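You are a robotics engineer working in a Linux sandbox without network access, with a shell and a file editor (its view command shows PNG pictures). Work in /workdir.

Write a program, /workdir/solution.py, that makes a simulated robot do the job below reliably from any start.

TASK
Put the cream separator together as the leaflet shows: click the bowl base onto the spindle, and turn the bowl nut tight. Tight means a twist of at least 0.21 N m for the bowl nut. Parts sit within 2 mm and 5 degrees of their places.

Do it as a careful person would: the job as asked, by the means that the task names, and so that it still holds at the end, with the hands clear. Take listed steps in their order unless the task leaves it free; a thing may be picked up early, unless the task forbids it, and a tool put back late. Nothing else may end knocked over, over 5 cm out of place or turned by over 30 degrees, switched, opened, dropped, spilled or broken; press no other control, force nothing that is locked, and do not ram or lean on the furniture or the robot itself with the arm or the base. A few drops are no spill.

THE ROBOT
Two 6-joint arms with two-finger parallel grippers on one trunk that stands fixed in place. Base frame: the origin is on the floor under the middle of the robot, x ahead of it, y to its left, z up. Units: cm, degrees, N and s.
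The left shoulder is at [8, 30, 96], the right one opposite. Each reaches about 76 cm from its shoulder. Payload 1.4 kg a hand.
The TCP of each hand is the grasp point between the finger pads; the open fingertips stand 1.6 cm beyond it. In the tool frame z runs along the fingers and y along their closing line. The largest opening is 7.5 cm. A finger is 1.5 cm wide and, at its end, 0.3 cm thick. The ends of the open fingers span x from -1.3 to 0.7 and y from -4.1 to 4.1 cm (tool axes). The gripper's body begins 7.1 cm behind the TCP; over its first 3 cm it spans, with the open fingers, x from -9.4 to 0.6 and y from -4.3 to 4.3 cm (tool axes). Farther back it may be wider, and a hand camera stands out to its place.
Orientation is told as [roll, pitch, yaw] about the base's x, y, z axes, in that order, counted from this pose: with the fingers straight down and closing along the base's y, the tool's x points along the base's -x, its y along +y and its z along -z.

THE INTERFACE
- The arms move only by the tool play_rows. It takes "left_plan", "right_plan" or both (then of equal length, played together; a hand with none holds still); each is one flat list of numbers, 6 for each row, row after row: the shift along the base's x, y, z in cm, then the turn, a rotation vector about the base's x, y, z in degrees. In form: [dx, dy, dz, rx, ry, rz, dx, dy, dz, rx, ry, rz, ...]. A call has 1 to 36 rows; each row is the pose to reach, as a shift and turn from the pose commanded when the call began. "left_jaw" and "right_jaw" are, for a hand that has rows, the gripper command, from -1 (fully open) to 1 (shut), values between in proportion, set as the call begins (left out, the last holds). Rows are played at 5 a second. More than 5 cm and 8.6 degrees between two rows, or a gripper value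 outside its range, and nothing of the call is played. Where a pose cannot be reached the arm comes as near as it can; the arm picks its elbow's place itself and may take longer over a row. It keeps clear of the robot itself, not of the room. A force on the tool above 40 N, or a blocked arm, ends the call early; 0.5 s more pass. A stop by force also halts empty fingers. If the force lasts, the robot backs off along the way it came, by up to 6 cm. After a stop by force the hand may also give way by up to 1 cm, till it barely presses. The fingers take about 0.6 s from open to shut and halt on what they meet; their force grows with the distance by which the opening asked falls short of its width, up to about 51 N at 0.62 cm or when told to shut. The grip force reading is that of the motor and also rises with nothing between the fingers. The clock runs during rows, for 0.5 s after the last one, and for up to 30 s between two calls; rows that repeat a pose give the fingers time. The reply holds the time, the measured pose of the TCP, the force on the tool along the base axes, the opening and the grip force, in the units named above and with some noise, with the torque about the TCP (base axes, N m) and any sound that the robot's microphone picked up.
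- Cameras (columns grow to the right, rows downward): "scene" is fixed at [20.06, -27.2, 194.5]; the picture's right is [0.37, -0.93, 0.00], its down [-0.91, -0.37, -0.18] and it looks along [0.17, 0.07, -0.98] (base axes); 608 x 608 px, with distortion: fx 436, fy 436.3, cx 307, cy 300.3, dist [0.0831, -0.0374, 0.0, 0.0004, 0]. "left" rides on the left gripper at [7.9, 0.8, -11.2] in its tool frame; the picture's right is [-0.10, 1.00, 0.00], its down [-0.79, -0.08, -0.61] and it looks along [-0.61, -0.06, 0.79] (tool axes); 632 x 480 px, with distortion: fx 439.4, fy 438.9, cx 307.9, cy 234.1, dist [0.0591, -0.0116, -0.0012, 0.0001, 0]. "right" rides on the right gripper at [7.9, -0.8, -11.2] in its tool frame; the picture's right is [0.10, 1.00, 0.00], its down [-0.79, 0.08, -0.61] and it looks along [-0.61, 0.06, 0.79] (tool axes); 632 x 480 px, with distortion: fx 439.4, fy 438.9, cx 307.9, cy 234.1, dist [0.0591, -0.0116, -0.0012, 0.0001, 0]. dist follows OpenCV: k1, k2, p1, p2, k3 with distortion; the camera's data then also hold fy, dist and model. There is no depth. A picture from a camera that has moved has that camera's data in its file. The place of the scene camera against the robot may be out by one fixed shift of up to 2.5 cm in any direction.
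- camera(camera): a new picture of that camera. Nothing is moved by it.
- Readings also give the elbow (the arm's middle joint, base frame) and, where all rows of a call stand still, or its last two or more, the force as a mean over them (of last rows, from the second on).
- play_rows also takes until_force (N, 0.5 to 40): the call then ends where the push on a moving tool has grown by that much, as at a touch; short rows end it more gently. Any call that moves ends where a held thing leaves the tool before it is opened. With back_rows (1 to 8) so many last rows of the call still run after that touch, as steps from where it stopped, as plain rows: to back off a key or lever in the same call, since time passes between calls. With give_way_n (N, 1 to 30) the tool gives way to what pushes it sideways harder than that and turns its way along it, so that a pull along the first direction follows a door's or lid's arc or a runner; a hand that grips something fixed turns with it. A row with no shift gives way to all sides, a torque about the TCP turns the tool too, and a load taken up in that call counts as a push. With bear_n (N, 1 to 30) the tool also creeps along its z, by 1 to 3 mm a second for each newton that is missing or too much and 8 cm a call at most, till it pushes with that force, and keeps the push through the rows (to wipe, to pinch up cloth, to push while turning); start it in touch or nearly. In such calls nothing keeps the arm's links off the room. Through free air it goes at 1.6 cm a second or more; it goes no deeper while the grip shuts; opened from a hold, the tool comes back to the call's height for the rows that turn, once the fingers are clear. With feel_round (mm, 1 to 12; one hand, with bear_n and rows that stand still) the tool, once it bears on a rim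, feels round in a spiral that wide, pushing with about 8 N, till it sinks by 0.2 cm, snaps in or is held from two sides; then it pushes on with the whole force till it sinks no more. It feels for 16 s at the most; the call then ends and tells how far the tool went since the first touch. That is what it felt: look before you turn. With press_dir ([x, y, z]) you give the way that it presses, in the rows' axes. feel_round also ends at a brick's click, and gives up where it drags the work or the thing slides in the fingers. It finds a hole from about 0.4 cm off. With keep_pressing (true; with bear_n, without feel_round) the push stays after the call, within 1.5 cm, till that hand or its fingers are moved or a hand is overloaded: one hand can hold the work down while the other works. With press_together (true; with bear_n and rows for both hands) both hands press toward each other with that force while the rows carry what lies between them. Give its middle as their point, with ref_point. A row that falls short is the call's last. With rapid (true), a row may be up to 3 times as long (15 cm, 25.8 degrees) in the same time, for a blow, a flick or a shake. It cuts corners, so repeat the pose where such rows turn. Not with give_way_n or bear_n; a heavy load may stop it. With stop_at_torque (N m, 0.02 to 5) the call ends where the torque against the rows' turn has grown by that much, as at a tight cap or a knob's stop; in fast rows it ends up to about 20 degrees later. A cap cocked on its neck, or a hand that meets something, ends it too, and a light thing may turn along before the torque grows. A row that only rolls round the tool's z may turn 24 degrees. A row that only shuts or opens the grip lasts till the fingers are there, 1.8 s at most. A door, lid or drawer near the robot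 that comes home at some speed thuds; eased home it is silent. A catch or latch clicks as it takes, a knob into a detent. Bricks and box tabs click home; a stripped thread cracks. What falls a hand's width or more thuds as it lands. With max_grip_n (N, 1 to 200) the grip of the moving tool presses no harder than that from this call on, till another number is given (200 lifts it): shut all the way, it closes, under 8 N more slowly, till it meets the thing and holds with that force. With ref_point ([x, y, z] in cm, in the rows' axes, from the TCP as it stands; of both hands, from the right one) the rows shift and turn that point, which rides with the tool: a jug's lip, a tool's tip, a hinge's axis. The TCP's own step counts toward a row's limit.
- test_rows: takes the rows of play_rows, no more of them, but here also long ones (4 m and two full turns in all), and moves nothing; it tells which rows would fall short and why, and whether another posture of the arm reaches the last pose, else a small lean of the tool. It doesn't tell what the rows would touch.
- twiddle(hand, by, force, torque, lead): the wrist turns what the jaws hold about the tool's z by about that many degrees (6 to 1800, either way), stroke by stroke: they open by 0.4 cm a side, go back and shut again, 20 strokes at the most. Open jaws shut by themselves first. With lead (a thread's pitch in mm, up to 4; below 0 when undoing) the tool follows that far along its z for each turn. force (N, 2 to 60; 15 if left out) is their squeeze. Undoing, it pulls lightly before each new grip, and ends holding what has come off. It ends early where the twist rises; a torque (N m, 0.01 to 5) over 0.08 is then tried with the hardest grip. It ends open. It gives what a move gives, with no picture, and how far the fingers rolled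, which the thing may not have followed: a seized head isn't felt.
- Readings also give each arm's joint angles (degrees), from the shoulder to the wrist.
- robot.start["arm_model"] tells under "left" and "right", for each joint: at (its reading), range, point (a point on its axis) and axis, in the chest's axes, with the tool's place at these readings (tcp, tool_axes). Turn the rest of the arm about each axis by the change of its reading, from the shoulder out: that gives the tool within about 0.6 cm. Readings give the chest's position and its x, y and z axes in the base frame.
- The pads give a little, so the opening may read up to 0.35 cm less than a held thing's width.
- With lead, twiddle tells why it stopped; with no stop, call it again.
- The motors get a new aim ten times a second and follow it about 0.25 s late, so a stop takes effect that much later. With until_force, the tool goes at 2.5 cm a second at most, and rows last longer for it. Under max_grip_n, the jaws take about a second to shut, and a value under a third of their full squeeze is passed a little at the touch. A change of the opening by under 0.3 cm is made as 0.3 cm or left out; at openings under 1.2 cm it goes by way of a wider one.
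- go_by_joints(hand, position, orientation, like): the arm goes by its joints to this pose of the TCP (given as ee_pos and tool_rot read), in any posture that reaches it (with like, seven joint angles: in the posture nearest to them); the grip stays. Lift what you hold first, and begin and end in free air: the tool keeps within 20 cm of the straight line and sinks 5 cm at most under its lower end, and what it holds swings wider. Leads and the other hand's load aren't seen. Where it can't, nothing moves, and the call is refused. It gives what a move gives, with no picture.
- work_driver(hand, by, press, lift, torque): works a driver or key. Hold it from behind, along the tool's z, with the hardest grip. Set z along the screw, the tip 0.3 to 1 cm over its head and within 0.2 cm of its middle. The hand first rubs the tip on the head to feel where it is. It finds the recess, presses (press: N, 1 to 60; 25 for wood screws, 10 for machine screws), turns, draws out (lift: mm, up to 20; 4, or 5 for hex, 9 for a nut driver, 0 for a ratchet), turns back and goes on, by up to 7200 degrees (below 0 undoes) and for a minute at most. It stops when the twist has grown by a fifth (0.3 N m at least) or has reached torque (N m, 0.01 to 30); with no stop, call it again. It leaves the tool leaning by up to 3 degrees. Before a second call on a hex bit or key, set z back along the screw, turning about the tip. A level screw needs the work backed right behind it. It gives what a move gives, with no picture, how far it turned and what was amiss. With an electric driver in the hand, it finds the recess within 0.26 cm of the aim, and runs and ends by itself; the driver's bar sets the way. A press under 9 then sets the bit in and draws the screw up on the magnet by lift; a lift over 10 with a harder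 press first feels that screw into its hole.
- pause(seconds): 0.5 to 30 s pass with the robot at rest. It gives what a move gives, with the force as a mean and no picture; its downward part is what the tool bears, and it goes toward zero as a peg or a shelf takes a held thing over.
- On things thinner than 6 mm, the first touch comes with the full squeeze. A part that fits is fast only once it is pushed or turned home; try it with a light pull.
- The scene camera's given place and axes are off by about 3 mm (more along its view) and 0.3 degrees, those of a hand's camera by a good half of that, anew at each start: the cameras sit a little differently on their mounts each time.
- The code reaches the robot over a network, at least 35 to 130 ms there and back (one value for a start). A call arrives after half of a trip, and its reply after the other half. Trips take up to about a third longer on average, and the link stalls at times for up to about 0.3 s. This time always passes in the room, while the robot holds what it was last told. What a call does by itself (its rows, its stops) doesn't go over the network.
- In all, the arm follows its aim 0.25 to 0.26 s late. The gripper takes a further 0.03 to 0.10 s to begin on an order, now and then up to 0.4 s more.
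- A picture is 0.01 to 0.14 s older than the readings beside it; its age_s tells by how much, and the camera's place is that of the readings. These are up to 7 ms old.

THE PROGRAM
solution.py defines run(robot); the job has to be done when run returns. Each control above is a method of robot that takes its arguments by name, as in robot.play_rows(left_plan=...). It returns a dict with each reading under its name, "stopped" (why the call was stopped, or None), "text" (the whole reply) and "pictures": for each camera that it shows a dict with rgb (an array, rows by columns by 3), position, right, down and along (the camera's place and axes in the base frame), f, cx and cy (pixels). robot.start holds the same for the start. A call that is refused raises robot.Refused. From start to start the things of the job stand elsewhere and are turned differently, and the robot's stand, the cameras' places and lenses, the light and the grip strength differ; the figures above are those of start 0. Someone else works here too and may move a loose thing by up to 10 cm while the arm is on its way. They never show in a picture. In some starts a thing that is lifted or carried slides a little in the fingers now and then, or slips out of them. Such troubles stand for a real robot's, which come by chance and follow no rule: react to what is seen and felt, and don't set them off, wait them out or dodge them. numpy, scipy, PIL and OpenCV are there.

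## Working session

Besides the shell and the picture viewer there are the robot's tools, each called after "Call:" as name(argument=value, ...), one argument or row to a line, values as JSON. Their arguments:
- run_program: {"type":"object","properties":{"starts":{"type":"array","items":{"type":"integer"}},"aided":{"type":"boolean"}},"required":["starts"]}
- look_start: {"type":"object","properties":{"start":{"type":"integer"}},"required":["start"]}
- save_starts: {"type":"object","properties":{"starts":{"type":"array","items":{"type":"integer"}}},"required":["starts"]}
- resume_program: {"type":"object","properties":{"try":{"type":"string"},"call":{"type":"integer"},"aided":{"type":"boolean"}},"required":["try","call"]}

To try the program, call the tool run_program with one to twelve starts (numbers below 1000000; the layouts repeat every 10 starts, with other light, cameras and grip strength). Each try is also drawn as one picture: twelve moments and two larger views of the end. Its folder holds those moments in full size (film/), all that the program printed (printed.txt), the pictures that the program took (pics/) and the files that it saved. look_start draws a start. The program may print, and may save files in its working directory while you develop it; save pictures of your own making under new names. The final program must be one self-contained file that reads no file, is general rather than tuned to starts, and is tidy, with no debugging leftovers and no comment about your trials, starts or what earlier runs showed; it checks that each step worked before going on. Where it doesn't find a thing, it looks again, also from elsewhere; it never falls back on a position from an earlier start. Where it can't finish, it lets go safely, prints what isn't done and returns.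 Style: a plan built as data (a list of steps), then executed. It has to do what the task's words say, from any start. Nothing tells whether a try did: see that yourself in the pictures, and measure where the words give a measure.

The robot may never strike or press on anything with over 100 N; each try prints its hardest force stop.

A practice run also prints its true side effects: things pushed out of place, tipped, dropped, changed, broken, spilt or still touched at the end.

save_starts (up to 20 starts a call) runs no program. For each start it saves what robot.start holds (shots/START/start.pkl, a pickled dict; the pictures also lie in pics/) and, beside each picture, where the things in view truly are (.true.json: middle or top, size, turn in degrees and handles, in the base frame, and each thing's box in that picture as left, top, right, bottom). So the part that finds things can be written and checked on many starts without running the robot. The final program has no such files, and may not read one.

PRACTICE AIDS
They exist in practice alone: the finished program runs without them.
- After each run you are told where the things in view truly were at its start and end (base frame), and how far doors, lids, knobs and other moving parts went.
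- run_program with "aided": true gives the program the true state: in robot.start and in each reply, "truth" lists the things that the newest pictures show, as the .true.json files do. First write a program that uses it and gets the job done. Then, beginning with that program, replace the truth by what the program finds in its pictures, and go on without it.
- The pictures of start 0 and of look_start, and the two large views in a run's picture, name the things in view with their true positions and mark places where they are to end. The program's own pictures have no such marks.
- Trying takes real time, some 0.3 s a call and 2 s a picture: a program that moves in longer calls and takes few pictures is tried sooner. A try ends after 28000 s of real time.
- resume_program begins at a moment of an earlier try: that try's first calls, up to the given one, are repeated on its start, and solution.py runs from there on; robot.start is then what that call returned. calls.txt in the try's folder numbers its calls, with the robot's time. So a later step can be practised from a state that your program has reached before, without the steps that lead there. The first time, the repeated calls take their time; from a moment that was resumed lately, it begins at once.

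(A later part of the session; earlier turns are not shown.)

```bash
cd /workdir; cat src/d_arm.py
```

```text
# ---------------------------------------------------------------- the arms

class Belief:
    """One Gaussian over everything uncertain: the arms' flaws, the scene camera's and the things' places."""

    def __init__(self):
        self.mean, self.cov = np.zeros(0), np.zeros((0, 0))

    def add(self, mean, cov):
        cells = np.arange(len(mean)) + len(self.mean)
        self.mean, self.cov = np.append(self.mean, mean), np.pad(self.cov, (0, len(mean)))
        self.cov[np.ix_(cells, cells)] = cov
        return cells

    def blur(self, cells, spread, keep=1.0):
        self.mean[cells] *= keep
        self.cov[cells] *= keep
        self.cov[:, cells] *= keep
        self.cov[cells, cells] += np.square(spread)

    def set(self, cells, mean, spread, like=None):
        """Gives cells a new value that is as sure as other cells are, less a spread of its own."""
        self.cov[cells] = 0 if like is None else self.cov[like]
        self.cov[:, cells] = 0 if like is None else self.cov[:, like]
        self.mean[cells] = mean
        self.blur(cells, spread)


class Chain:
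    """An arm's geometry.

    Its flaws are a shift and turn at each joint and at the tool, a drift of the tool, and how far the
    joints sag under the arm's weight.
    """
    WEIGHTS = ((1, 1.2), (2, 1.0), (3, 0.5), (5, 0.8))

    def __init__(self, start, side):
        model = start["arm_model"][side]
        chest = frame(squared_up(start["chest axes"]), start["chest position"])
        real = [i for i, axis in enumerate(model["axis"]) if any(axis)]
        self.home, self.limits = np.array(model["at"])[real], np.array(model["range"], float)[real]
        self.limits[2, 0] = max(self.limits[2, 0], 15)
        axes = np.array(model["axis"])[real] @ chest[:3, :3].T
        self.axes = axes / length(axes)[:, None]
        self.pivots = carry(chest, np.vstack([np.array(model["point"])[real], model["tcp"]]))
        self.tool = frame(chest[:3, :3] @ squared_up(model["tool_axes"]), self.pivots[6])

    def doubt(self):
        """The covariance of the flaws before anything is seen."""
        cov = np.diag(np.square([.5, .5, .6, .7, .7, .7] + [.1, .1, .1, .25, .25, .25] * 5
                                + [.15, .15, .15, 1, 1, 1] + list(DRIFT) + [0, .12, .2, .5, .5, 0]))
        for i, axis in enumerate(self.axes):
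            cov[6 * i + 3:6 * i + 6, 6 * i + 3:6 * i + 6] += np.outer(axis, axis) * 1.7 ** 2
        return cov

    def links(self, joints, flaws=None):
        """How the pieces before each joint, and the tool, are moved from where they are in the model."""
        def about(turn, pivot, shift=0):
            return frame(turn, pivot - turn @ pivot + shift)

        if flaws is not None:
            joints = joints + flaws[48:] * self.loads(joints)
            bends = flaws[:42].reshape(7, 6)
        turns = spin(self.axes * (joints - self.home)[..., None])
        motion, motions = np.broadcast_to(np.eye(4), joints.shape[:-1] + (4, 4)), []
        for i, pivot in enumerate(self.pivots):
            if flaws is not None:
                motion = motion @ about(spin(bends[i, 3:]), pivot, bends[i, :3])
            motions.append(motion)
            if i < 6:
                motion = motion @ about(turns[..., i, :, :], pivot)
        return np.stack(motions, -3)

    def hinges(self, links):
        pivots = (links[..., :3, :3] @ self.pivots[..., None])[..., 0] + links[..., :3, 3]
        return pivots, (links[..., :6, :3, :3] @ self.axes[..., None])[..., 0]

    def loads(self, joints):
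        """The torque of the arm's weight about each joint, N m."""
        pivots, axes = self.hinges(self.links(joints))
        total = 0
        for i, mass in self.WEIGHTS:
            levers = pivots[..., i:i + 2, :].mean(-2, keepdims=True) - pivots[..., :6, :]
            total = total + (np.cross(levers, -0.098 * mass * UP) * axes).sum(-1) * (np.arange(6) <= i)
        return total

    def pose(self, joints, flaws=None):
        pose = self.links(joints, flaws)[..., 6, :, :] @ self.tool
        return pose if flaws is None else nudged(pose, flaws[42:48])

    def rates(self, joints):
        """The tool's shift and turn for a degree of each joint, one joint to a row."""
        pivots, axes = self.hinges(self.links(joints))
        return np.concatenate([np.radians(np.cross(axes, pivots[..., 6:, :] - pivots[..., :6, :])), axes], -1)

    def flaw_rates(self, joints, flaws):
        """How each flaw shifts and turns the tool about the base's origin, one flaw to a row."""
        links = self.links(joints, flaws)
        pivots, axes = self.hinges(links)
        rows = []
        for turn, pivot in zip([*links[:, :3, :3], np.eye(3)], [*pivots, pivots[6]]):
            rows += [np.c_[turn.T, np.zeros((3, 3))], np.c_[np.radians(np.cross(pivot, turn.T)), turn.T]]
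        rows.append(np.c_[np.radians(np.cross(pivots[:6], axes)), axes] * self.loads(joints)[:, None])
        return np.vstack(rows)

    def solve(self, poses, seed, flaws=None):
        """The joints for tool poses, and how far short they fall."""
        joints = np.broadcast_to(seed, poses.shape[:-2] + (6,)).astype(float)
        weight = np.array([1, 1, 1, .35, .35, .35])
        for _ in range(25):
            miss = step_between(self.pose(joints, flaws), poses) * weight
            if length(miss).max() < 1e-3:
                break
            rates = self.rates(joints) * weight
            normal = rates @ np.swapaxes(rates, -1, -2) + 1e-4 * np.eye(6)
            step = np.linalg.solve(normal, rates @ miss[..., None])[..., 0]
            held = (joints <= self.limits[:, 0]) & (step < 0) | (joints >= self.limits[:, 1]) & (step > 0)
            step = np.linalg.solve(normal + 1e3 * held[..., None] * np.eye(6), rates @ miss[..., None])[..., 0]
            step /= np.maximum(np.abs(step).max(-1, keepdims=True) / 25, 1)
            joints = np.clip(joints + step, *self.limits.T)
        return joints, length(miss)


DRIFT = np.array([.05, .05, .05, .1, .1, .1])
LAG = np.array([.46, .81, .31, .39, .40, .33])      # degrees by which friction keeps each joint behind
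PLAY = np.array([.6, 0, 0, 0, 0, 0])                # the share of that lag which a joint's reading hides
STIFFNESS = np.array([80, 80, 80, 10, 10, 10])      # N m for a radian
SIDEWAYS = [0, 4, 5]                                # the joints that rest while the tool goes up or down
FULL_OPENING = 7.5
# A finger in the tool frame, with y counted from its pad: its outline as the hand's camera sees it ...
FINGER_LINES = [[(.71, 2.37, -5), (.70, .74, -1.1), (.70, .26, 1.6), (.69, 0, 1.59)],
                [(-.44, 0, 1.6), (-1.73, 0, .12), (-3.66, 0, -2.8)]]
# ... and its sections: z, least x and thickness. Its greatest x is the same all along.
FINGER_SECTIONS = np.array([(1.6, -.5, .28), (0, -2, .55), (-1.1, -3.1, .75), (-2.8, -4.8, 1.45), (-4.6, -9, 2.2),
                            (-6.2, -9, 2.6)])
FINGER_BACK = 0.7


def finger_points(opening, heights, across):
    """Points round both fingers' sections at heights along the tool's z: finger, height, point, xyz."""
    back, thickness = (np.interp(heights, FINGER_SECTIONS[::-1, 0], FINGER_SECTIONS[::-1, i]) for i in (1, 2))
    corners = [np.stack(np.broadcast_arrays(x, opening / 2 + y, heights), -1)
               for x in np.linspace(FINGER_BACK, back, across) for y in (0, thickness)]
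    return np.stack(corners, 1) * np.array([[1, 1, 1], [1, -1, 1]])[:, None, None]


def spheres_at(points, radii):
    return np.concatenate([points, np.broadcast_to(radii, points.shape[:-1])[..., None]], -1)


class Stopped(Trouble):
    """A move that the robot ended early."""


class Arm:
    """One arm with its camera. Poses are true ones, as far as the belief knows the arm's flaws."""

    def __init__(self, robot, side, belief):
        self.robot, self.side, self.belief = robot, side, belief
        self.chain = Chain(robot.start, side)
        self.cells = belief.add(np.zeros(54), self.chain.doubt())
        self.joints = self.chain.home
        self.aim = self.chain.solve(self.told(robot.start), self.joints)[0]
        self.wish, self.looked = self.aim, self.aim
        self.read(robot.start)
        self.mount = np.linalg.inv(self.told(robot.start)) @ Picture(robot.start["pictures"][side]).pose
        self.fingers, self.finger_fits = np.eye(4), []
        self.ways, self.bias = np.zeros((2, 6))
        self.load, self.hold = None, None

    @property
    def flaws(self):
        return self.belief.mean[self.cells]

    @property
    def foot(self):
        """The point of the tool that has to be in place: the foot of its load, or else the TCP."""
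        return self.hold[:3, 3] if self.load else np.zeros(3)

    def told(self, reading):
        axes = Rotation.from_euler("xyz", reading[self.side + "_tool_rot"], degrees=True).as_matrix()
        return frame(axes @ FINGERS_DOWN, reading[self.side + "_ee_pos"])

    def read(self, reading):
        joints = self.chain.solve(self.told(reading), self.joints)[0]
        self.joints = joints - PLAY * np.clip(self.aim - joints, -0.35, 0.35)
        self.opening, self.reading = reading[self.side + "_gripper_width"], reading

    def pose(self, joints=None):
        return self.chain.pose(self.joints if joints is None else joints, self.flaws) @ self.fingers

    def azimuth(self, place):
        return bearing(place - self.chain.pivots[0])

    def distance(self, place):
        return length((place - self.chain.pivots[0])[..., :2])

    def solve(self, poses):
        seed = np.tile([0., 30, 80, 30, 90, 0], poses.shape[:-2] + (1,))
        away = poses[..., :3, 3] - self.chain.pivots[0]
        seed[..., 0] = np.degrees(np.arctan2(away[..., 1], away[..., 0])) * self.chain.axes[0, 2]
        return self.chain.solve(poses @ np.linalg.inv(self.fingers), seed, self.flaws)

    def reaches(self, poses):
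        """The joints for poses, and which of these lie well within the arm's range."""
        joints, short = self.solve(poses)
        room = np.minimum(joints - self.chain.limits[:, 0], self.chain.limits[:, 1] - joints).min(-1)
        return joints, (short < 0.02) & (room > 6)

    # The camera

    def camera_pose(self):
        return self.chain.pose(self.joints, self.flaws) @ self.mount

    def camera_rates(self):
        return self.chain.flaw_rates(self.joints, self.flaws)

    def snap(self):
        """A new picture, with the gripper marked in it."""
        picture = Picture(self.robot.camera(camera=self.side)["pictures"][self.side])
        keep = math.exp(-length(self.joints - self.looked) / 25)
        self.belief.blur(self.cells[42:48], DRIFT * math.sqrt(1.3 - keep ** 2), keep)
        self.belief.blur(self.cells[5:6], 0.08)
        self.looked = self.joints
        picture.pose = self.mount
        if self.load is None and len(self.finger_fits) < 6:
            self.find_fingers(picture)
        for finger in carry(self.fingers, finger_points(self.opening, FINGER_SECTIONS[:, 0], 2)):
            for pair in zip(finger, finger[1:]):
                picture.cover(np.vstack(pair), 3)
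        rail = np.array([[FINGER_BACK, y, z] for y in (-7, 7) for z in (-6.0, -9.5)])
        picture.cover(carry(self.fingers, rail), 4)
        picture.pose = self.camera_pose()
        return picture

    def find_fingers(self, picture):
        """Measures where the fingers truly are before the camera."""
        rows = []
        for line, side in itertools.product(FINGER_LINES, (1, -1)):
            ends = (np.array(line) + [0, self.opening / 2, 0]) * [1, side, 1]
            for start, end in zip(ends, ends[1:]):
                count = max(3, int(length(end - start) / 0.12))
                places = start + np.outer((np.arange(count) + 0.5) / count, end - start)
                rows.append(np.stack(np.broadcast_arrays(places, end - start), 1))
        outline, firmness = np.concatenate(rows), np.diag(1 / np.square([.2, .2, .2, .05, .05, .05]))
        pose = self.fingers
        for reach in (12, 9, 6, 4, 3, 2, 2):
            info, draw, share = picture.pull(placed(outline, pose), reach, pose[:3, 3])
            pose = nudged(pose, np.linalg.solve(info + firmness, draw - firmness @ step_between(np.eye(4), pose)))
        if share > 0.55:
            self.finger_fits.append(step_between(np.eye(4), pose))
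            self.fingers = nudged(np.eye(4), np.median(self.finger_fits, 0))

    def finger_spheres(self, joints, opening):
        """Spheres (x, y, z, radius) that hold the fingers, for each set of joint angles."""
        points = finger_points(opening, np.r_[1.6:-1.5:-.5, -2:-6.3:-.7], 8).reshape(-1, 3)
        return spheres_at(carry(self.pose(joints), points), 0.02 * (1.6 - points[:, 2]))

    def body_spheres(self, joints):
        """Spheres that hold the palm, the camera on its rod, the wrist and the forearm."""
        palm = [(x, y, -7.2, 1.0) for x in np.arange(-8.6, 0.1, 1.2) for y in np.arange(-4.8, 4.9, 1.2)]
        wrist = [(-4.4, 0, z, 5.5) for z in (-12.5, -16, -20, -24)]
        rod = [(*(self.mount[:3, 3] * [share, share, 1]), 1.2) for share in (0, .2, .4, .6, .8)]
        hand = np.vstack([palm, wrist, rod, [*self.mount[:3, 3], 2.4]])
        pivots = self.chain.hinges(self.chain.links(joints, self.flaws))[0]
        forearm = np.linspace(pivots[..., 2, :], pivots[..., 3, :], 7, axis=-2)
        return np.concatenate([spheres_at(carry(self.pose(joints), hand[:, :3]), hand[:, 3]), spheres_at(forearm, 5.0)], -2)

    def spheres(self, joints):
        """Spheres that hold the arm and its load."""
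        parts = [self.finger_spheres(joints, self.opening), self.body_spheres(joints)]
        if self.load:
            parts.append(spheres_at(carry(self.pose(joints) @ self.hold, self.load.shape.hull()), 0.0))
        return np.concatenate(parts, -2)

    # Moves

    def play(self, path, strains=0, **options):
        """Plays rows of joint angles, each sent ahead by the lag that friction will cause."""
        aims = []
        for joints in path:
            self.ways = np.clip(self.ways + (joints - self.wish) / 0.15, -1, 1)
            self.wish = joints
            aims.append(joints + LAG * self.ways + self.bias)
        aims = np.array(aims) + strains
        for first in range(0, len(aims), 36):
            self.send(aims[first:first + 36], **options)

    def send(self, aims, **options):
        rows = step_between(self.chain.pose(self.aim), self.chain.pose(aims))
        try:
            reading = self.robot.play_rows(**{self.side + "_plan": rows.ravel().tolist()}, **options)
        except self.robot.Refused as refusal:
            self.wish = self.aim
            raise Trouble(f"a move was refused: {refusal}") from refusal
        short = "out of reach" in reading["text"]
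        why = reading["stopped"] or short and "a pose was out of reach"
        self.aim = self.chain.solve(self.told(reading), self.joints)[0] if why else aims[-1]
        self.read(reading)
        if why:
            self.wish, self.ways = self.aim, np.zeros(6)
            log("   SHORT" if short else "   ", [line for line in self.reading["text"].splitlines() if "reach" in line])  # DEV
            if short:
                self.read(self.robot.go_by_joints(
                    hand=self.side, position=reading[self.side + "_ee_pos"],
                    orientation=reading[self.side + "_tool_rot"], like=reading[self.side + "_joint angles"]))
            raise Stopped(why)

    def ramp(self, stations, pace=3.0):
        """Rows through joint stations, no more than the pace in centimetres apart."""
        rows = []
        for start, end in zip(stations, stations[1:]):
            way = np.abs(end - start) @ length(self.chain.rates((start + end) / 2)[:, :3])
            turn = np.abs(end - start).sum()
            poses = self.chain.pose(np.linspace(start, end, 2 + int(max(way / 8, turn / 15))))
            steps = step_between(poses[:-1], poses[1:])
            longest = max(length(steps[:, :3]).max(), length(steps[:, 3:]).max() / 2)
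            rows += list(np.linspace(start, end, 1 + max(1, math.ceil(longest * len(steps) / pace)))[1:])
        return np.array(rows)

    def run_up(self, pose):
        """The joints from which the tool comes down to a pose with every joint well under way."""
        goal, above = self.solve(raised(pose, np.array([0, 2.5])))[0]
        lead = above - goal
        lead[SIDEWAYS] = -1
        return goal + np.sign(lead) * np.maximum(np.abs(lead), 1.4)

    def station(self, pose, below):
        """The joints for a pose, with the resting ones set for a height below it, as they will not follow."""
        goal, lower = self.solve(raised(pose, np.array([0, -below])))[0]
        goal[SIDEWAYS] = lower[SIDEWAYS]
        return goal

    def miss(self, goal):
        """How far the foot is from where the joints of the goal would put it; height counts less."""
        return length((carry(self.pose(), self.foot) - carry(self.pose(goal), self.foot)) * [1, 1, 0.25])

    def settle(self, pose, below, within_cm):
        """Comes to a pose from above, again and again, till the foot is truly over its place."""
        goal, start = self.station(pose, below), self.run_up(pose)
        for attempt in range(8):
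            self.play(np.vstack([self.ramp([self.wish, start], 1.5), np.linspace(start, goal, 6), goal]))
            error = np.clip(goal - self.joints, -1, 1)
            log("   settle", carry(self.pose(), self.foot) - carry(self.pose(goal), self.foot), "err", error, "bias", self.bias)  # DEV
            if self.miss(goal) < within_cm * (1 + 0.12 * attempt):
                break
            self.bias += error * max(0.8 - 0.2 * attempt, 0.35)

    def slide(self, *goals, pace=0.5):
        """Goes straight up or down through poses, with the resting joints slack."""
        poses = [self.pose(self.wish)]
        for goal in goals:
            way = step_between(poses[-1], goal)
            count = max(2, math.ceil(length(way[:3]) / pace))
            poses += list(nudged(poses[-1], np.outer(np.minimum(np.arange(1, count + 2) / count, 1), way)))
        path = self.solve(np.array(poses[1:]))[0]
        path[:, SIDEWAYS] = self.wish[SIDEWAYS]
        self.ways[SIDEWAYS] = 0
        self.play(path)

    def offset(self, pose):
        """How far the foot is from where the pose would have it: outward, to the left and up."""
        return (carry(self.pose(), self.foot) - carry(pose, self.foot)) @ spin(UP * self.azimuth(pose[:3, 3]))

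    def trim(self, pose, within_cm, height_cm):
        """Bobs straight up and down again till the foot is neither too far out nor too high or low."""
        for attempt in range(6):
            out, _, up = self.offset(pose)
            log("   trim", self.offset(pose), "err", self.wish - self.joints)  # DEV
            if max(abs(out) / within_cm, abs(up) / height_cm) < 1 + 0.15 * attempt:
                break
            error = np.clip(self.wish - self.joints, -1, 1)
            error[SIDEWAYS] = 0
            self.bias += 0.4 * error
            self.slide(raised(pose, 1.5), pose, pace=0.4)

    def jaws(self, opening, force=200, rows=4):
        """Sets the fingers to an opening, pressing no harder than the force."""
        command = float(np.clip(1 - 2 * opening / FULL_OPENING, -1, 1))
        self.send(np.tile(self.aim, (rows, 1)), max_grip_n=force, **{self.side + "_jaw": command})

    def strain(self, joints, push):
        """How far beyond its place each joint must be aimed for the tool to push down with a force."""
        return -np.degrees(np.degrees(self.chain.rates(joints)[..., 2]) / 100 * push / STIFFNESS)

    def press(self, force):
        """Pushes straight down on what the tool touches, up to a force, and eases off again."""
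        peak = self.aim + self.strain(self.wish, force)
        with suppress(Stopped):
            self.send(np.vstack([self.ramp([self.aim, peak], 1.8), peak, self.ramp([peak, self.aim], 3.6), self.aim]))

    def sweep(self, poses, push=0, **options):
        """Goes through poses that lie close together, pushing down on the way."""
        path = self.solve(poses)[0]
        path = np.vstack([self.ramp([self.wish, path[0]], 1.5), path, path[-1], path[-1]])
        pushes = np.full((len(path), 1), float(push))
        pushes[[0, -1]] *= [[0.5], [0]]
        self.play(path, self.strain(path, pushes), **options)

    def twist(self, point):
        """The torque that the tool meets about an upright axis through a point, against a clockwise turn."""
        lever = (self.pose()[:3, 3] - point) / 100
        return self.reading[self.side + "_torque"][2] + np.cross(lever, self.reading[self.side + "_ft_force"])[2]
```

```bash
cd /workdir; cat src/e_world.py; cat src/a_geometry.py
```

```text
# ---------------------------------------------------------------- what is known of the table

STANDING = np.diag(np.square([.4, .4, .01, .05, .05, 5]))       # the doubt of a part's pose on its level
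SITTING = np.diag(np.square([.15, .15, .4, 4, 4, 4]))           # and just after it was let go


class Thing:
    """A part or a stand: where the belief has it, and whether it stands there."""

    def __init__(self, belief, kind):
        self.belief, self.kind, self.shape = belief, kind, SHAPES[kind]
        self.cells = belief.add(np.zeros(4), np.zeros((4, 4)))
        self.standing, self.fitted, self.seen, self.stand = False, False, False, None
        self.miss = np.zeros(6)     # its shift and turn from its seat, as last measured

    @property
    def place(self):
        return self.belief.mean[self.cells[:3]]

    @property
    def yaw(self):
        return self.belief.mean[self.cells[3]]

    @property
    def pose(self):
        return upright(self.place, self.yaw)

    def put(self, place, yaw, spread, like=None):
        self.belief.set(self.cells, np.append(place, yaw), spread, like and like.cells)
        self.standing = True


class SceneCamera:
    def __init__(self, robot, belief):
        self.robot, self.belief = robot, belief
        self.given = Picture(robot.start["pictures"]["scene"]).pose
        self.cells = belief.add(np.zeros(6), np.diag(np.square([1.3, 1.3, 1.3, .25, .25, .25])))

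    def camera_pose(self):
        return nudged(self.given, self.belief.mean[self.cells])

    def camera_rates(self):
        turns = np.radians(np.cross(self.camera_pose()[:3, 3], np.eye(3)))
        return np.block([[np.eye(3), np.zeros((3, 3))], [turns, np.eye(3)]])

    def snap(self):
        picture = Picture(self.robot.camera(camera="scene")["pictures"]["scene"])
        picture.pose = self.camera_pose()
        return picture


class World:
    """The things on the table, and the cameras that tell where they are."""

    def __init__(self, robot):
        self.belief = Belief()
        self.arms = [Arm(robot, side, self.belief) for side in HANDS]
        self.scene = SceneCamera(robot, self.belief)
        self.things = []
        self.front = None       # the least x at which parts stood

    @property
    def drive(self):
        return next(thing for thing in self.things if thing.kind == "drive unit")

    def add(self, kind):
        self.things.append(Thing(self.belief, kind))
        return self.things[-1]

    def standing(self, kind=None):
        return [thing for thing in self.things if thing.standing and kind in (None, thing.kind)]

    def bodies(self, *but):
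        """The shapes and poses of everything that stands or is held."""
        held = [(arm.load.shape, arm.pose() @ arm.hold) for arm in self.arms if arm.load and arm.load not in but]
        return held + [(thing.shape, thing.pose) for thing in self.standing() if thing not in but]

    def rates(self, camera, camera_rates, thing, pivot):
        """How each cell of the belief shifts and turns a thing, about a pivot, before a camera."""
        rates = np.zeros((6, len(self.belief.mean)))
        rates[[0, 1, 2, 5], thing.cells] = 1
        shifts, turns = camera_rates[:, :3], camera_rates[:, 3:]
        rates[:, camera.cells] = -np.c_[shifts + np.radians(np.cross(turns, pivot)), turns].T
        return rates

    def outlines(self, picture, things):
        outlines = {}
        for thing in things:
            middle = within(picture.pose, thing.place + UP * thing.shape.height / 2)
            if middle[2] > 3 and (np.abs(middle[:2]) < 0.8 * middle[2] + thing.shape.span).all():
                outlines[thing] = picture.outline(thing.shape, thing.pose, self.bodies(thing))
        return {thing: outline for thing, outline in outlines.items() if len(outline) > 20}

    def line_up(self, picture, camera, things):
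        """Moves the belief to where the things roughly show, by the largest group of matches that agree."""
        belief, camera_rates, sightings = self.belief, camera.camera_rates(), []
        for thing in things:
            middle = thing.place + UP * thing.shape.height / 2
            slopes = (picture.project(middle + 0.01 * np.eye(3)) - picture.project(middle)).T * 100
            rates = slopes @ self.rates(camera, camera_rates, thing, middle)[:3]
            doubt = math.sqrt(np.trace(rates @ belief.cov @ rates.T))
            if doubt > 2.5 and thing.shape.radius:
                shifts, scores = picture.match([(thing.shape, thing.pose)], min(2.5 * doubt + 4, 110), self.bodies(thing))
                if scores.max() > SURE:
                    sightings.append((scores.max(), rates, shifts[scores.argmax()], 1.5 * picture.shrink_at(middle)))
        sightings.sort(key=lambda sighting: -sighting[0])
        groups = [(0, 0)]
        for seed in range(min(len(sightings), 5)):
            change, cov, worth = np.zeros(len(belief.mean)), belief.cov, 0
            for score, rates, shift, noise in [sightings[seed], *sightings[:seed], *sightings[seed + 1:]]:
                firmness = np.linalg.inv(rates @ cov @ rates.T + noise ** 2 * np.eye(2))
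                miss = shift - rates @ change
                if miss @ firmness @ miss < 14:
                    gain = cov @ rates.T @ firmness
                    change, cov, worth = change + gain @ miss, cov - gain @ rates @ cov, worth + score
            groups.append((worth, change))
        belief.mean = belief.mean + max(groups, key=lambda group: group[0])[1]

    def study(self, picture, camera, trust=1.0, rough=True):
        """Updates the belief by a picture. Returns, for each thing in view, the share of its outline on edges."""
        belief, prior = self.belief, self.belief.mean.copy()
        outlines = self.outlines(picture, self.standing())
        if rough:
            self.line_up(picture, camera, sorted(outlines, key=lambda thing: -len(outlines[thing]))[:10])
        for reach in (6, 4, 3, 2, 2):
            picture.pose, camera_rates = camera.camera_pose(), camera.camera_rates()
            if reach in (6, 3):
                outlines = self.outlines(picture, self.standing())
            info, draw, shares = np.zeros(belief.cov.shape), np.zeros(len(prior)), {}
            for thing, outline in outlines.items():
                own_info, own_draw, shares[thing] = picture.pull(placed(outline, thing.pose), reach, thing.place)
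                if reach > 2 or shares[thing] > 0.3:
                    rates = self.rates(camera, camera_rates, thing, thing.place)
                    info, draw = info + trust * rates.T @ own_info @ rates, draw + trust * rates.T @ own_draw
            cov = np.linalg.solve(np.eye(len(prior)) + belief.cov @ info, belief.cov)
            belief.mean = prior + cov @ (draw + info @ (belief.mean - prior))
        if shares and np.average(list(shares.values()), weights=[len(o) for o in outlines.values()]) > 0.36:
            belief.cov = (cov + cov.T) / 2
        else:
            log("  picture not matched", dev_shares(shares))  # DEV
            belief.mean, shares = prior, {}
        picture.pose = camera.camera_pose()
        return shares

    def look(self, arm):
        """Takes and studies a hand's picture."""
        for thing in self.standing():
            self.belief.blur(thing.cells, [.004, .004, .002, .02])
        picture = arm.snap()
        before = arm.pose()  # DEV
        shares = self.study(picture, arm)
        for thing in shares:
            if shares[thing] < 0.55 and thing.kind in GRIPS and not thing.fitted:
                self.follow(picture, thing, shares)
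            thing.seen |= shares[thing] > 0.45
        dev_picture(self, picture); log("  look", arm.side, "jump", step_between(before, arm.pose()), dev_shares(shares))  # DEV
        return picture, shares

    def jog(self, stand):
        """Allows for a stand having been pushed a little, along with those on its board and what waits on them."""
        group = [thing for thing in self.standing() if (thing.stand or thing).kind == stand.kind]
        middle = np.mean([thing.place for thing in group], 0)
        ways = np.zeros((len(self.belief.mean), 3))
        for thing in group:
            x, y, _ = np.radians(thing.place - middle)
            ways[thing.cells] = np.array([[1, 0, -y], [0, 1, x], [0, 0, 0], [0, 0, 1]]) * [.15, .15, .8]
        self.belief.cov += ways @ ways.T

    def follow(self, picture, part, shares):
        """Looks for a loose part that shows badly: close to where it was, then farther round."""
        others = self.bodies(part)
        if len(picture.outline(part.shape, part.pose, others)) < 80:
            return
        pose, share = picture.measure(part.shape, part.pose, others, part.place, STANDING)
        if share > max(0.6, shares[part] + 0.15):
            step = step_between(part.pose, pose)
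            log("  nudged", part.kind, step, shares[part], share)  # DEV
            for moved in filter(None, (part, part.stand)):
                self.belief.mean[moved.cells] += [*step[:2], 0, step[5] * (moved is part)]
                self.belief.blur(moved.cells, [.15, .15, .01, 1.5])
            shares[part] = share
        elif share < 0.4:
            self.spot(picture, part, part.place, shares)

    def taken(self, part, shares):
        """The kinds and places of the other parts, but for those that the shares cast doubt on."""
        return [(other.kind, other.place) for other in self.standing()
                if other is not part and other.kind in PARTS and shares.get(other, 1) > 0.35]

    def spot(self, picture, part, centre, shares):
        """Searches a hand's picture for a part round a place, and enters it where it shows well."""
        fits = [(None, 0)]
        for level in levels_of(part.kind):
            hits = search(picture, part.kind, level, centre[:2] - 13, centre[:2] + 13)
            for _, place in open_hits(part.kind, hits, self.taken(part, shares))[:2]:
                guess = upright(place, facing(picture, part.shape, place) if part.shape.blocks else 0)
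                others = self.bodies(part, part.stand) + group_at(part.kind, place)[1:]
                if len(picture.outline(part.shape, guess, others)) > 50:
                    fits.append(picture.measure(part.shape, guess, others, place, STANDING))
        pose, share = max(fits, key=lambda fit: fit[1])
        log("  spot", part.kind, part.place, pose is not None and pose[:3, 3], share)  # DEV
        if share > 0.58 or share > 0.42 and length(pose[:3, 3] - part.place) < 1:
            self.enter(picture, part, pose[:3, 3], 0.4)
            shares[part] = share

    def enter(self, picture, part, place, spread):
        """Takes a part, and the stand that it waits on, into the belief where a picture shows it."""
        part.put(place, facing(picture, part.shape, place) if part.shape.blocks else 0, [spread, spread, .03, 4])
        kind, height = STANDS.get(part.kind, (None, 0))
        if kind and place[2] > TABLE + height / 2:
            foot = place - UP * height
            known = [stand for stand in self.standing(kind) if length(stand.place - foot) < 3]
            part.stand = known[0] if known else part.stand or self.add(kind)
            part.stand.put(foot, 0 if SHAPES[kind].radius else facing(picture, SHAPES[kind], foot), [.06, .06, .03, 4], part)
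        else:
            part.stand = None

    def lift_for(self, part, place):
        """How far a part at a place has to rise to be well above all that lies under or within it."""
        return max(other.place[2] + other.shape.height + 1 - place[2] if length((other.place - place)[:2])
                   < max(part.shape.radius, other.shape.radius) else 0 for other in self.standing() if other is not part)

"""Puts the cream separator together.

The parts are found in the scene picture and measured in the hands' pictures by their outlines.
The same pictures teach a filter how far each arm's readings are off. Units: cm, degrees, N.
"""
import itertools
import math
from contextlib import suppress
from dataclasses import dataclass, replace

import cv2
import numpy as np
from scipy.spatial.transform import Rotation

TABLE = 74.0
UP = np.array([0.0, 0.0, 1.0])
FINGERS_DOWN = np.diag([-1.0, 1.0, -1.0])
HANDS = ("right", "left")


class Trouble(Exception):
    """A step that did not work."""


# ---------------------------------------------------------------- geometry

def spin(vector):
    """The rotation matrices of rotation vectors in degrees."""
    x, y, z = np.moveaxis(np.radians(np.asarray(vector, float)), -1, 0)
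    angle = np.sqrt(x * x + y * y + z * z)[..., None, None] + 1e-12
    zero = np.zeros_like(x)
    cross = np.stack([zero, -z, y, z, zero, -x, -y, x, zero], -1).reshape(x.shape + (3, 3)) / angle
    return np.eye(3) + np.sin(angle) * cross + (1 - np.cos(angle)) * (cross @ cross)


def frame(axes, place):
    """Poses as 4 x 4 matrices."""
    axes, place = np.asarray(axes, float), np.asarray(place, float)
    pose = np.zeros(np.broadcast_shapes(axes.shape[:-2], place.shape[:-1]) + (4, 4))
    pose[..., :3, :3], pose[..., :3, 3], pose[..., 3, 3] = axes, place, 1
    return pose


def upright(place, yaw=0.0):
    return frame(spin(UP * yaw), place)


def pitched(place, yaw, pitch):
    """A tool pose whose fingers lean forward from straight down and close along a level line."""
    return frame(spin(UP * yaw) @ spin([0, -pitch, 0]) @ FINGERS_DOWN, place)


def raised(pose, height):
    return frame(pose[..., :3, :3], pose[..., :3, 3] + np.multiply.outer(height, UP))


def nudged(pose, step):
    """The pose after a shift and a turn about its own origin, both in base axes."""
    return frame(spin(step[..., 3:]) @ pose[..., :3, :3], pose[..., :3, 3] + step[..., :3])


def step_between(start, end):
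    turn = end[..., :3, :3] @ np.swapaxes(start[..., :3, :3], -1, -2)
    shift = end[..., :3, 3] - start[..., :3, 3]
    vector = Rotation.from_matrix(turn.reshape(-1, 3, 3)).as_rotvec(degrees=True)
    return np.concatenate([shift, vector.reshape(shift.shape)], -1)


def carry(pose, points):
    """Points of the pose's frame in the frame outside it."""
    return points @ np.swapaxes(pose[..., :3, :3], -1, -2) + (
        pose[:3, 3] if pose.ndim == 2 else pose[..., None, :3, 3])


def within(pose, points):
    return (points - pose[:3, 3]) @ pose[:3, :3]


def squared_up(axes):
    u, _, v = np.linalg.svd(np.array(axes, float).T)
    return u @ v


def wrap(angle):
    return (angle + 180) % 360 - 180


def bearing(vector):
    return math.degrees(math.atan2(vector[1], vector[0]))


def tilt_of(pose):
    return math.degrees(math.acos(np.clip(pose[2, 2], -1, 1)))


def length(vector):
    return np.linalg.norm(vector, axis=-1)
```

```bash
cd /workdir; cat src/b_shapes.py
```

```text
# ---------------------------------------------------------------- the parts' shapes

@dataclass
class Block:
    """A box on a turned body, by its extents in the body's frame. Only a sharp one's edges are looked for."""
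    x: tuple
    y: tuple
    z: tuple
    colour: str
    sharp: bool = True

    def __post_init__(self):
        self.low, self.high = np.array([self.x, self.y, self.z], float).T

    def corners(self, height):
        return np.array([[self.x[i], self.y[j], height] for i, j in ((0, 0), (1, 0), (1, 1), (0, 1))])

    def edges(self):
        """The ends of each edge and the direction that it is seen from."""
        foot, top = map(self.corners, self.z)
        for i in range(4 if self.sharp else 0):
            yield top[i - 1], top[i], UP
            side = np.cross(foot[i] - foot[i - 1], UP)
            yield foot[i - 1], foot[i], side / length(side)

    def clearance(self, points):
        beyond = np.maximum(self.low - points, points - self.high)
        return length(np.maximum(beyond, 0)) + np.minimum(beyond.max(-1), 0)

    def hides(self, points, eye):
        way = eye - points + 1e-9
        ends = np.array([(self.low - points) / way, (self.high - points) / way])
        return np.maximum(ends.min(0).max(-1), 1e-4) < np.minimum(ends.max(0).min(-1), 1)


class Shape:
    """A turned body. Its section is a list of corners (radius, height), counter-clockwise."""

    def __init__(self, colour, section, blocks=()):
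        self.colour, self.blocks = colour, blocks
        self.corners = np.array(section, float).reshape(-1, 2)
        self.sides = np.roll(self.corners, -1, 0) - self.corners
        self.normals = self.sides[:, ::-1] * [1, -1] / length(self.sides)[:, None]
        self.radius, self.height = self.corners.max(0, initial=0)
        self.height = max([self.height] + [block.z[1] for block in blocks])
        self.span = max([self.radius] + [length(block.corners(0)).max() for block in blocks])

    def hides(self, points, eye):
        """Which points the body hides from the eye; all in its own frame."""
        hidden = np.zeros(len(points), bool)
        middle, way = UP * self.height / 2, eye - points
        share = np.clip(((middle - points) * way).sum(1) / (way * way).sum(1), 0, 1)
        near = length(points + share[:, None] * way - middle) < math.hypot(self.span, self.height / 2)
        if near.any():
            hidden[near] = self._crosses(points[near], way[near])
            for block in self.blocks:
                hidden[near] |= block.hides(points[near], eye)
        return hidden

    def _crosses(self, points, way):
        (r, z), (dr, dz) = self.corners.T, self.sides.T
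        flat = np.abs(dz) < 1e-3
        slope = dr / np.where(flat, 1, dz)
        pp, pw, ww = ((a[:, :2] * b[:, :2]).sum(1)[:, None] for a, b in ((points, points), (points, way), (way, way)))
        height, climb = points[:, 2:], way[:, 2:] + 1e-9
        r0, r1 = r + slope * (height - z), slope * climb
        a, b, c = ww - r1 * r1 + 1e-9, pw - r0 * r1, pp - r0 * r0
        root = np.sqrt(np.maximum(b * b - a * c, 0))
        hit = np.zeros(a.shape, bool)
        for t in ((-b - root) / a, (-b + root) / a):
            rise = height + t * climb - z
            hit |= ~flat & (root > 0) & (t > 1e-4) & (t < 1) & (rise * (rise - dz) < 0)
        t = (z - height) / climb
        out = np.sqrt(np.maximum(pp + 2 * t * pw + t * t * ww, 0)) - r
        return (hit | flat & (t > 1e-4) & (t < 1) & (out * (out - dr) < 0)).any(1)

    def outline(self, eye, gap, section=True, blocks=True):
        """Points a gap apart on the edges that the eye sees: place, tangent and the way out of the body."""
        rows = [np.zeros((0, 3, 3))]
        reach, toward = math.hypot(*eye[:2]) + 1e-6, math.atan2(eye[1], eye[0])
        for i, ((r, z), side, normal) in enumerate(zip(self.corners, self.sides, self.normals) if section else ()):
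            if r > 0:
                angles = toward + np.linspace(0, 2 * math.pi, int(np.clip(2 * math.pi * r / gap, 10, 160)), False)
                out = normal + self.normals[i - 1]
                round_about = turned([1, 0], angles + math.pi / 2)
                rows.append(np.stack([turned([r, z], angles), round_about, turned(out / length(out), angles)], 1))
            count = int(length(side) / gap)
            grazing = (r - normal[1] * (eye[2] - z) / max(normal[0], 1e-6)) / reach
            if normal[0] > 0.1 and abs(grazing) < 0.98 and count:
                places = [r, z] + np.outer((np.arange(count) + 0.5) / count, side)
                for angle in toward + np.array([1, -1]) * math.acos(grazing):
                    angles = np.full(count, angle)
                    rows.append(np.stack([turned(v, angles) for v in (places, side / length(side), normal)], 1))
        for block in self.blocks if blocks else ():
            for start, end, out in block.edges():
                count = int(length(end - start) / gap)
                places = start + np.outer((np.arange(count) + 0.5) / max(count, 1), end - start)
                rows.append(np.stack(np.broadcast_arrays(places, (end - start) / length(end - start), out), 1))
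        rows = np.concatenate(rows)
        return rows[~self.hides(rows[:, 0] + 0.04 * rows[:, 2], eye)]

    def surface(self, gap):
        """Points a gap apart all over the turned body, and their normals."""
        rows = [np.zeros((0, 2, 3))]
        for corner, side, normal in zip(self.corners, self.sides, self.normals):
            rings = math.ceil(length(side) / gap)
            for ring in range(rings):
                place = corner + side * (ring + 0.5) / rings
                count = round(2 * math.pi * place[0] * length(side) / rings / gap ** 2)
                angles = 2.4 * len(rows) + np.linspace(0, 2 * math.pi, count, False)
                rows.append(np.stack([turned(place, angles), turned(normal, angles)], 1))
        return np.concatenate(rows)

    def hull(self):
        """Points that stand for the body where it must keep clear of others."""
        angles = np.linspace(0, 2 * math.pi, 16, False)
        tips = [block.corners(z) * [share, 1, 1] for block in self.blocks for z in block.z for share in (1, .8)]
        return np.concatenate([turned(corner, angles) for corner in self.corners] + tips)

    def clearance(self, points):
        """How far points of its own frame are from the body; below 0 inside it."""
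        gaps = np.full(points.shape[:-1], np.inf)
        if len(self.corners):
            offsets = np.stack([length(points[..., :2]), points[..., 2]], -1)[..., None, :] - self.corners
            share = np.clip((offsets * self.sides).sum(-1) / (self.sides ** 2).sum(-1), 0, 1)
            gaps = length(offsets - share[..., None] * self.sides).min(-1)
            level = offsets[..., 1] / (self.sides[:, 1] + 1e-9)
            crossings = ((level >= 0) & (level < 1) & (offsets[..., 0] < level * self.sides[:, 0])).sum(-1)
            gaps = np.where(crossings % 2, -gaps, gaps)
        for block in self.blocks:
            gaps = np.minimum(gaps, block.clearance(points))
        return gaps


def turned(section_points, angles):
    """Points or directions (radius, height) of a section, turned about the axis by angles in radians."""
    r, z = np.moveaxis(np.asarray(section_points, float), -1, 0)
    return np.stack(np.broadcast_arrays(r * np.cos(angles), r * np.sin(angles), z), -1)


def channel(end, half, height, colour):
    """A spout's channel: two walls and a floor."""
    walls = [Block((5.3, end), sides, (.47, height), colour) for sides in ((-half, .22 - half), (half - .22, half))]
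    return walls + [Block((5.3, end), (-half, half), (.48, .7), colour, False)]


SHAPES = {
    "drive unit": Shape("red", [(0, .78), (4.37, .78), (4.37, 7.02), (5.59, 7.02), (5.59, 7.8), (4.57, 7.8),
                                (4.57, 8.16), (4.3, 8.45), (4.2, 8.45), (4.2, 7.8), (.98, 7.8), (.98, 8.15),
                                (.47, 8.15), (.47, 9.3), (.3, 9.53), (0, 9.53)],
                        [Block((-5.37, 5.37), (-6.14, 6.14), (0, .76), "red"),
                         Block((4.4, 8.8), (-.8, .8), (1, 6.5), "steel", False),
                         Block((8.8, 14), (-1, 1), (1, 3), "wood", False)]),
    "bowl base": Shape("steel", [(0, 0), (3.18, 0), (3.18, .74), (2.55, .74), (2.55, 1.65), (.8, 1.65), (.8, 9.5),
                                 (.64, 9.72), (0, 9.72)]),
    "bowl seal": Shape("red", [(2.75, 0), (3.14, 0), (3.14, .39), (2.75, .39)]),
    "milk distributor": Shape("brass", [(.85, 0), (2.48, 0), (2.48, .3), (1.5, 1.39), (1.18, 1.39), (1.18, 5.2),
                                        (1.02, 5.4), (.85, 5.4)]),
    "cone disc": Shape("steel", [(2.3, 0), (2.48, 0), (2.48, .3), (1.55, 1.33), (1.25, 1.33), (1.25, 1.1)]),
    "top disc": Shape("blue", [(2.3, 0), (2.48, 0), (2.48, .3), (1.54, 1.25), (1.54, 3), (1.24, 3), (1.24, 1.1)]),
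    "bowl hood": Shape("steel", [(2.77, 0), (3.13, 0), (3.13, 4.18), (1.99, 5.31), (1.99, 7.2), (.85, 7.2),
                                 (.85, 6.8), (1.66, 6.8), (1.66, 5.2), (2.77, 3.9)]),
    "bowl nut": Shape("brass", [(.83, 0), (1.59, 0), (1.59, 1.24), (.83, 1.24)]),
    "bowl guard": Shape("red", [(4.68, 0), (5.04, 0), (5.04, 5.4), (4.68, 5.4)]),
    "skim spout": Shape("steel", [(4.2, 0), (4.55, 0), (4.55, .47), (5.47, .47), (5.47, 2.43), (5.19, 2.43),
                                  (5.19, .8), (3.83, .8), (2.6, 1.83), (2.48, 1.83), (3.5, .47), (4.2, .47)],
                        channel(10.9, 1.15, 1.68, "steel")),
    "cream spout": Shape("brass", [(4.75, 0), (5.05, 0), (5.05, .47), (5.47, .47), (5.47, 2.41), (5.2, 2.41),
                                   (5.2, .82), (2.55, .82), (2.55, 1.82), (2.16, 1.82), (2.16, .55), (4.75, .55)],
                         channel(9.6, .72, 1.75, "brass")),
    "float chamber": Shape("steel", [(0, 0), (5.03, 0), (5.03, .47), (5.5, .47), (5.5, .72), (2.58, 1.39),
                                     (2.58, 1.65), (3.15, 1.65), (3.15, 4.5), (2.9, 4.5), (2.9, 1.95), (0, 1.95)]),
    "milk float": Shape("white", [(0, 0), (2.59, 0), (2.59, .7), (.7, .92), (.7, 2.04), (0, 2.04)]),
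    "milk tank": Shape("steel", [(0, 0), (2.75, 0), (2.75, .59), (3.6, .59), (6.9, 3.45), (6.9, 6.54), (6.48, 6.54),
                                 (6.48, 3.5), (3.4, .94), (1.06, .94), (1.06, 2.52), (.69, 2.52), (.69, .94),
                                 (0, .94)]),
    "tank stopper": Shape("black", [(0, 0), (.58, 0), (.58, 6.53), (1.11, 6.53), (1.11, 7.7), (.9, 7.89), (0, 7.89)]),
    "holder": Shape("wood", [(0, 0), (2.39, 0), (2.39, .67), (1.39, .67), (1.39, 2.93), (.7, 2.93), (.7, .67),
                             (0, .67)]),
    "peg": Shape("wood", [(0, .8), (1.47, .8), (1.47, 2.85), (1.17, 2.85), (1.17, 3.3), (0, 3.3)],
                 [Block((-4.2, 4.2), (-4.2, 4.2), (0, .8), "wood", False)]),
    "seal stand": Shape("wood", [], [Block((-2.96, 2.96), (-3.76, 3.76), (0, .77), "wood"),
                                     Block((-.68, .68), (-3.78, 3.78), (.77, 1.98), "wood")]),
}

PARTS = [kind for kind, shape in SHAPES.items() if shape.colour != "wood"]
# What a part waits on, and how high above the table its foot is then.
STANDS = {"bowl seal": ("seal stand", 2.0), "cone disc": ("peg", 2.1), "top disc": ("peg", 2.1),
          "tank stopper": ("holder", .67)}


def levels_of(kind):
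    """The heights at which a loose part's foot can be: on its stand, if it has one, and on the table."""
    return [TABLE + STANDS[kind][1], TABLE] if kind in STANDS else [TABLE]
```

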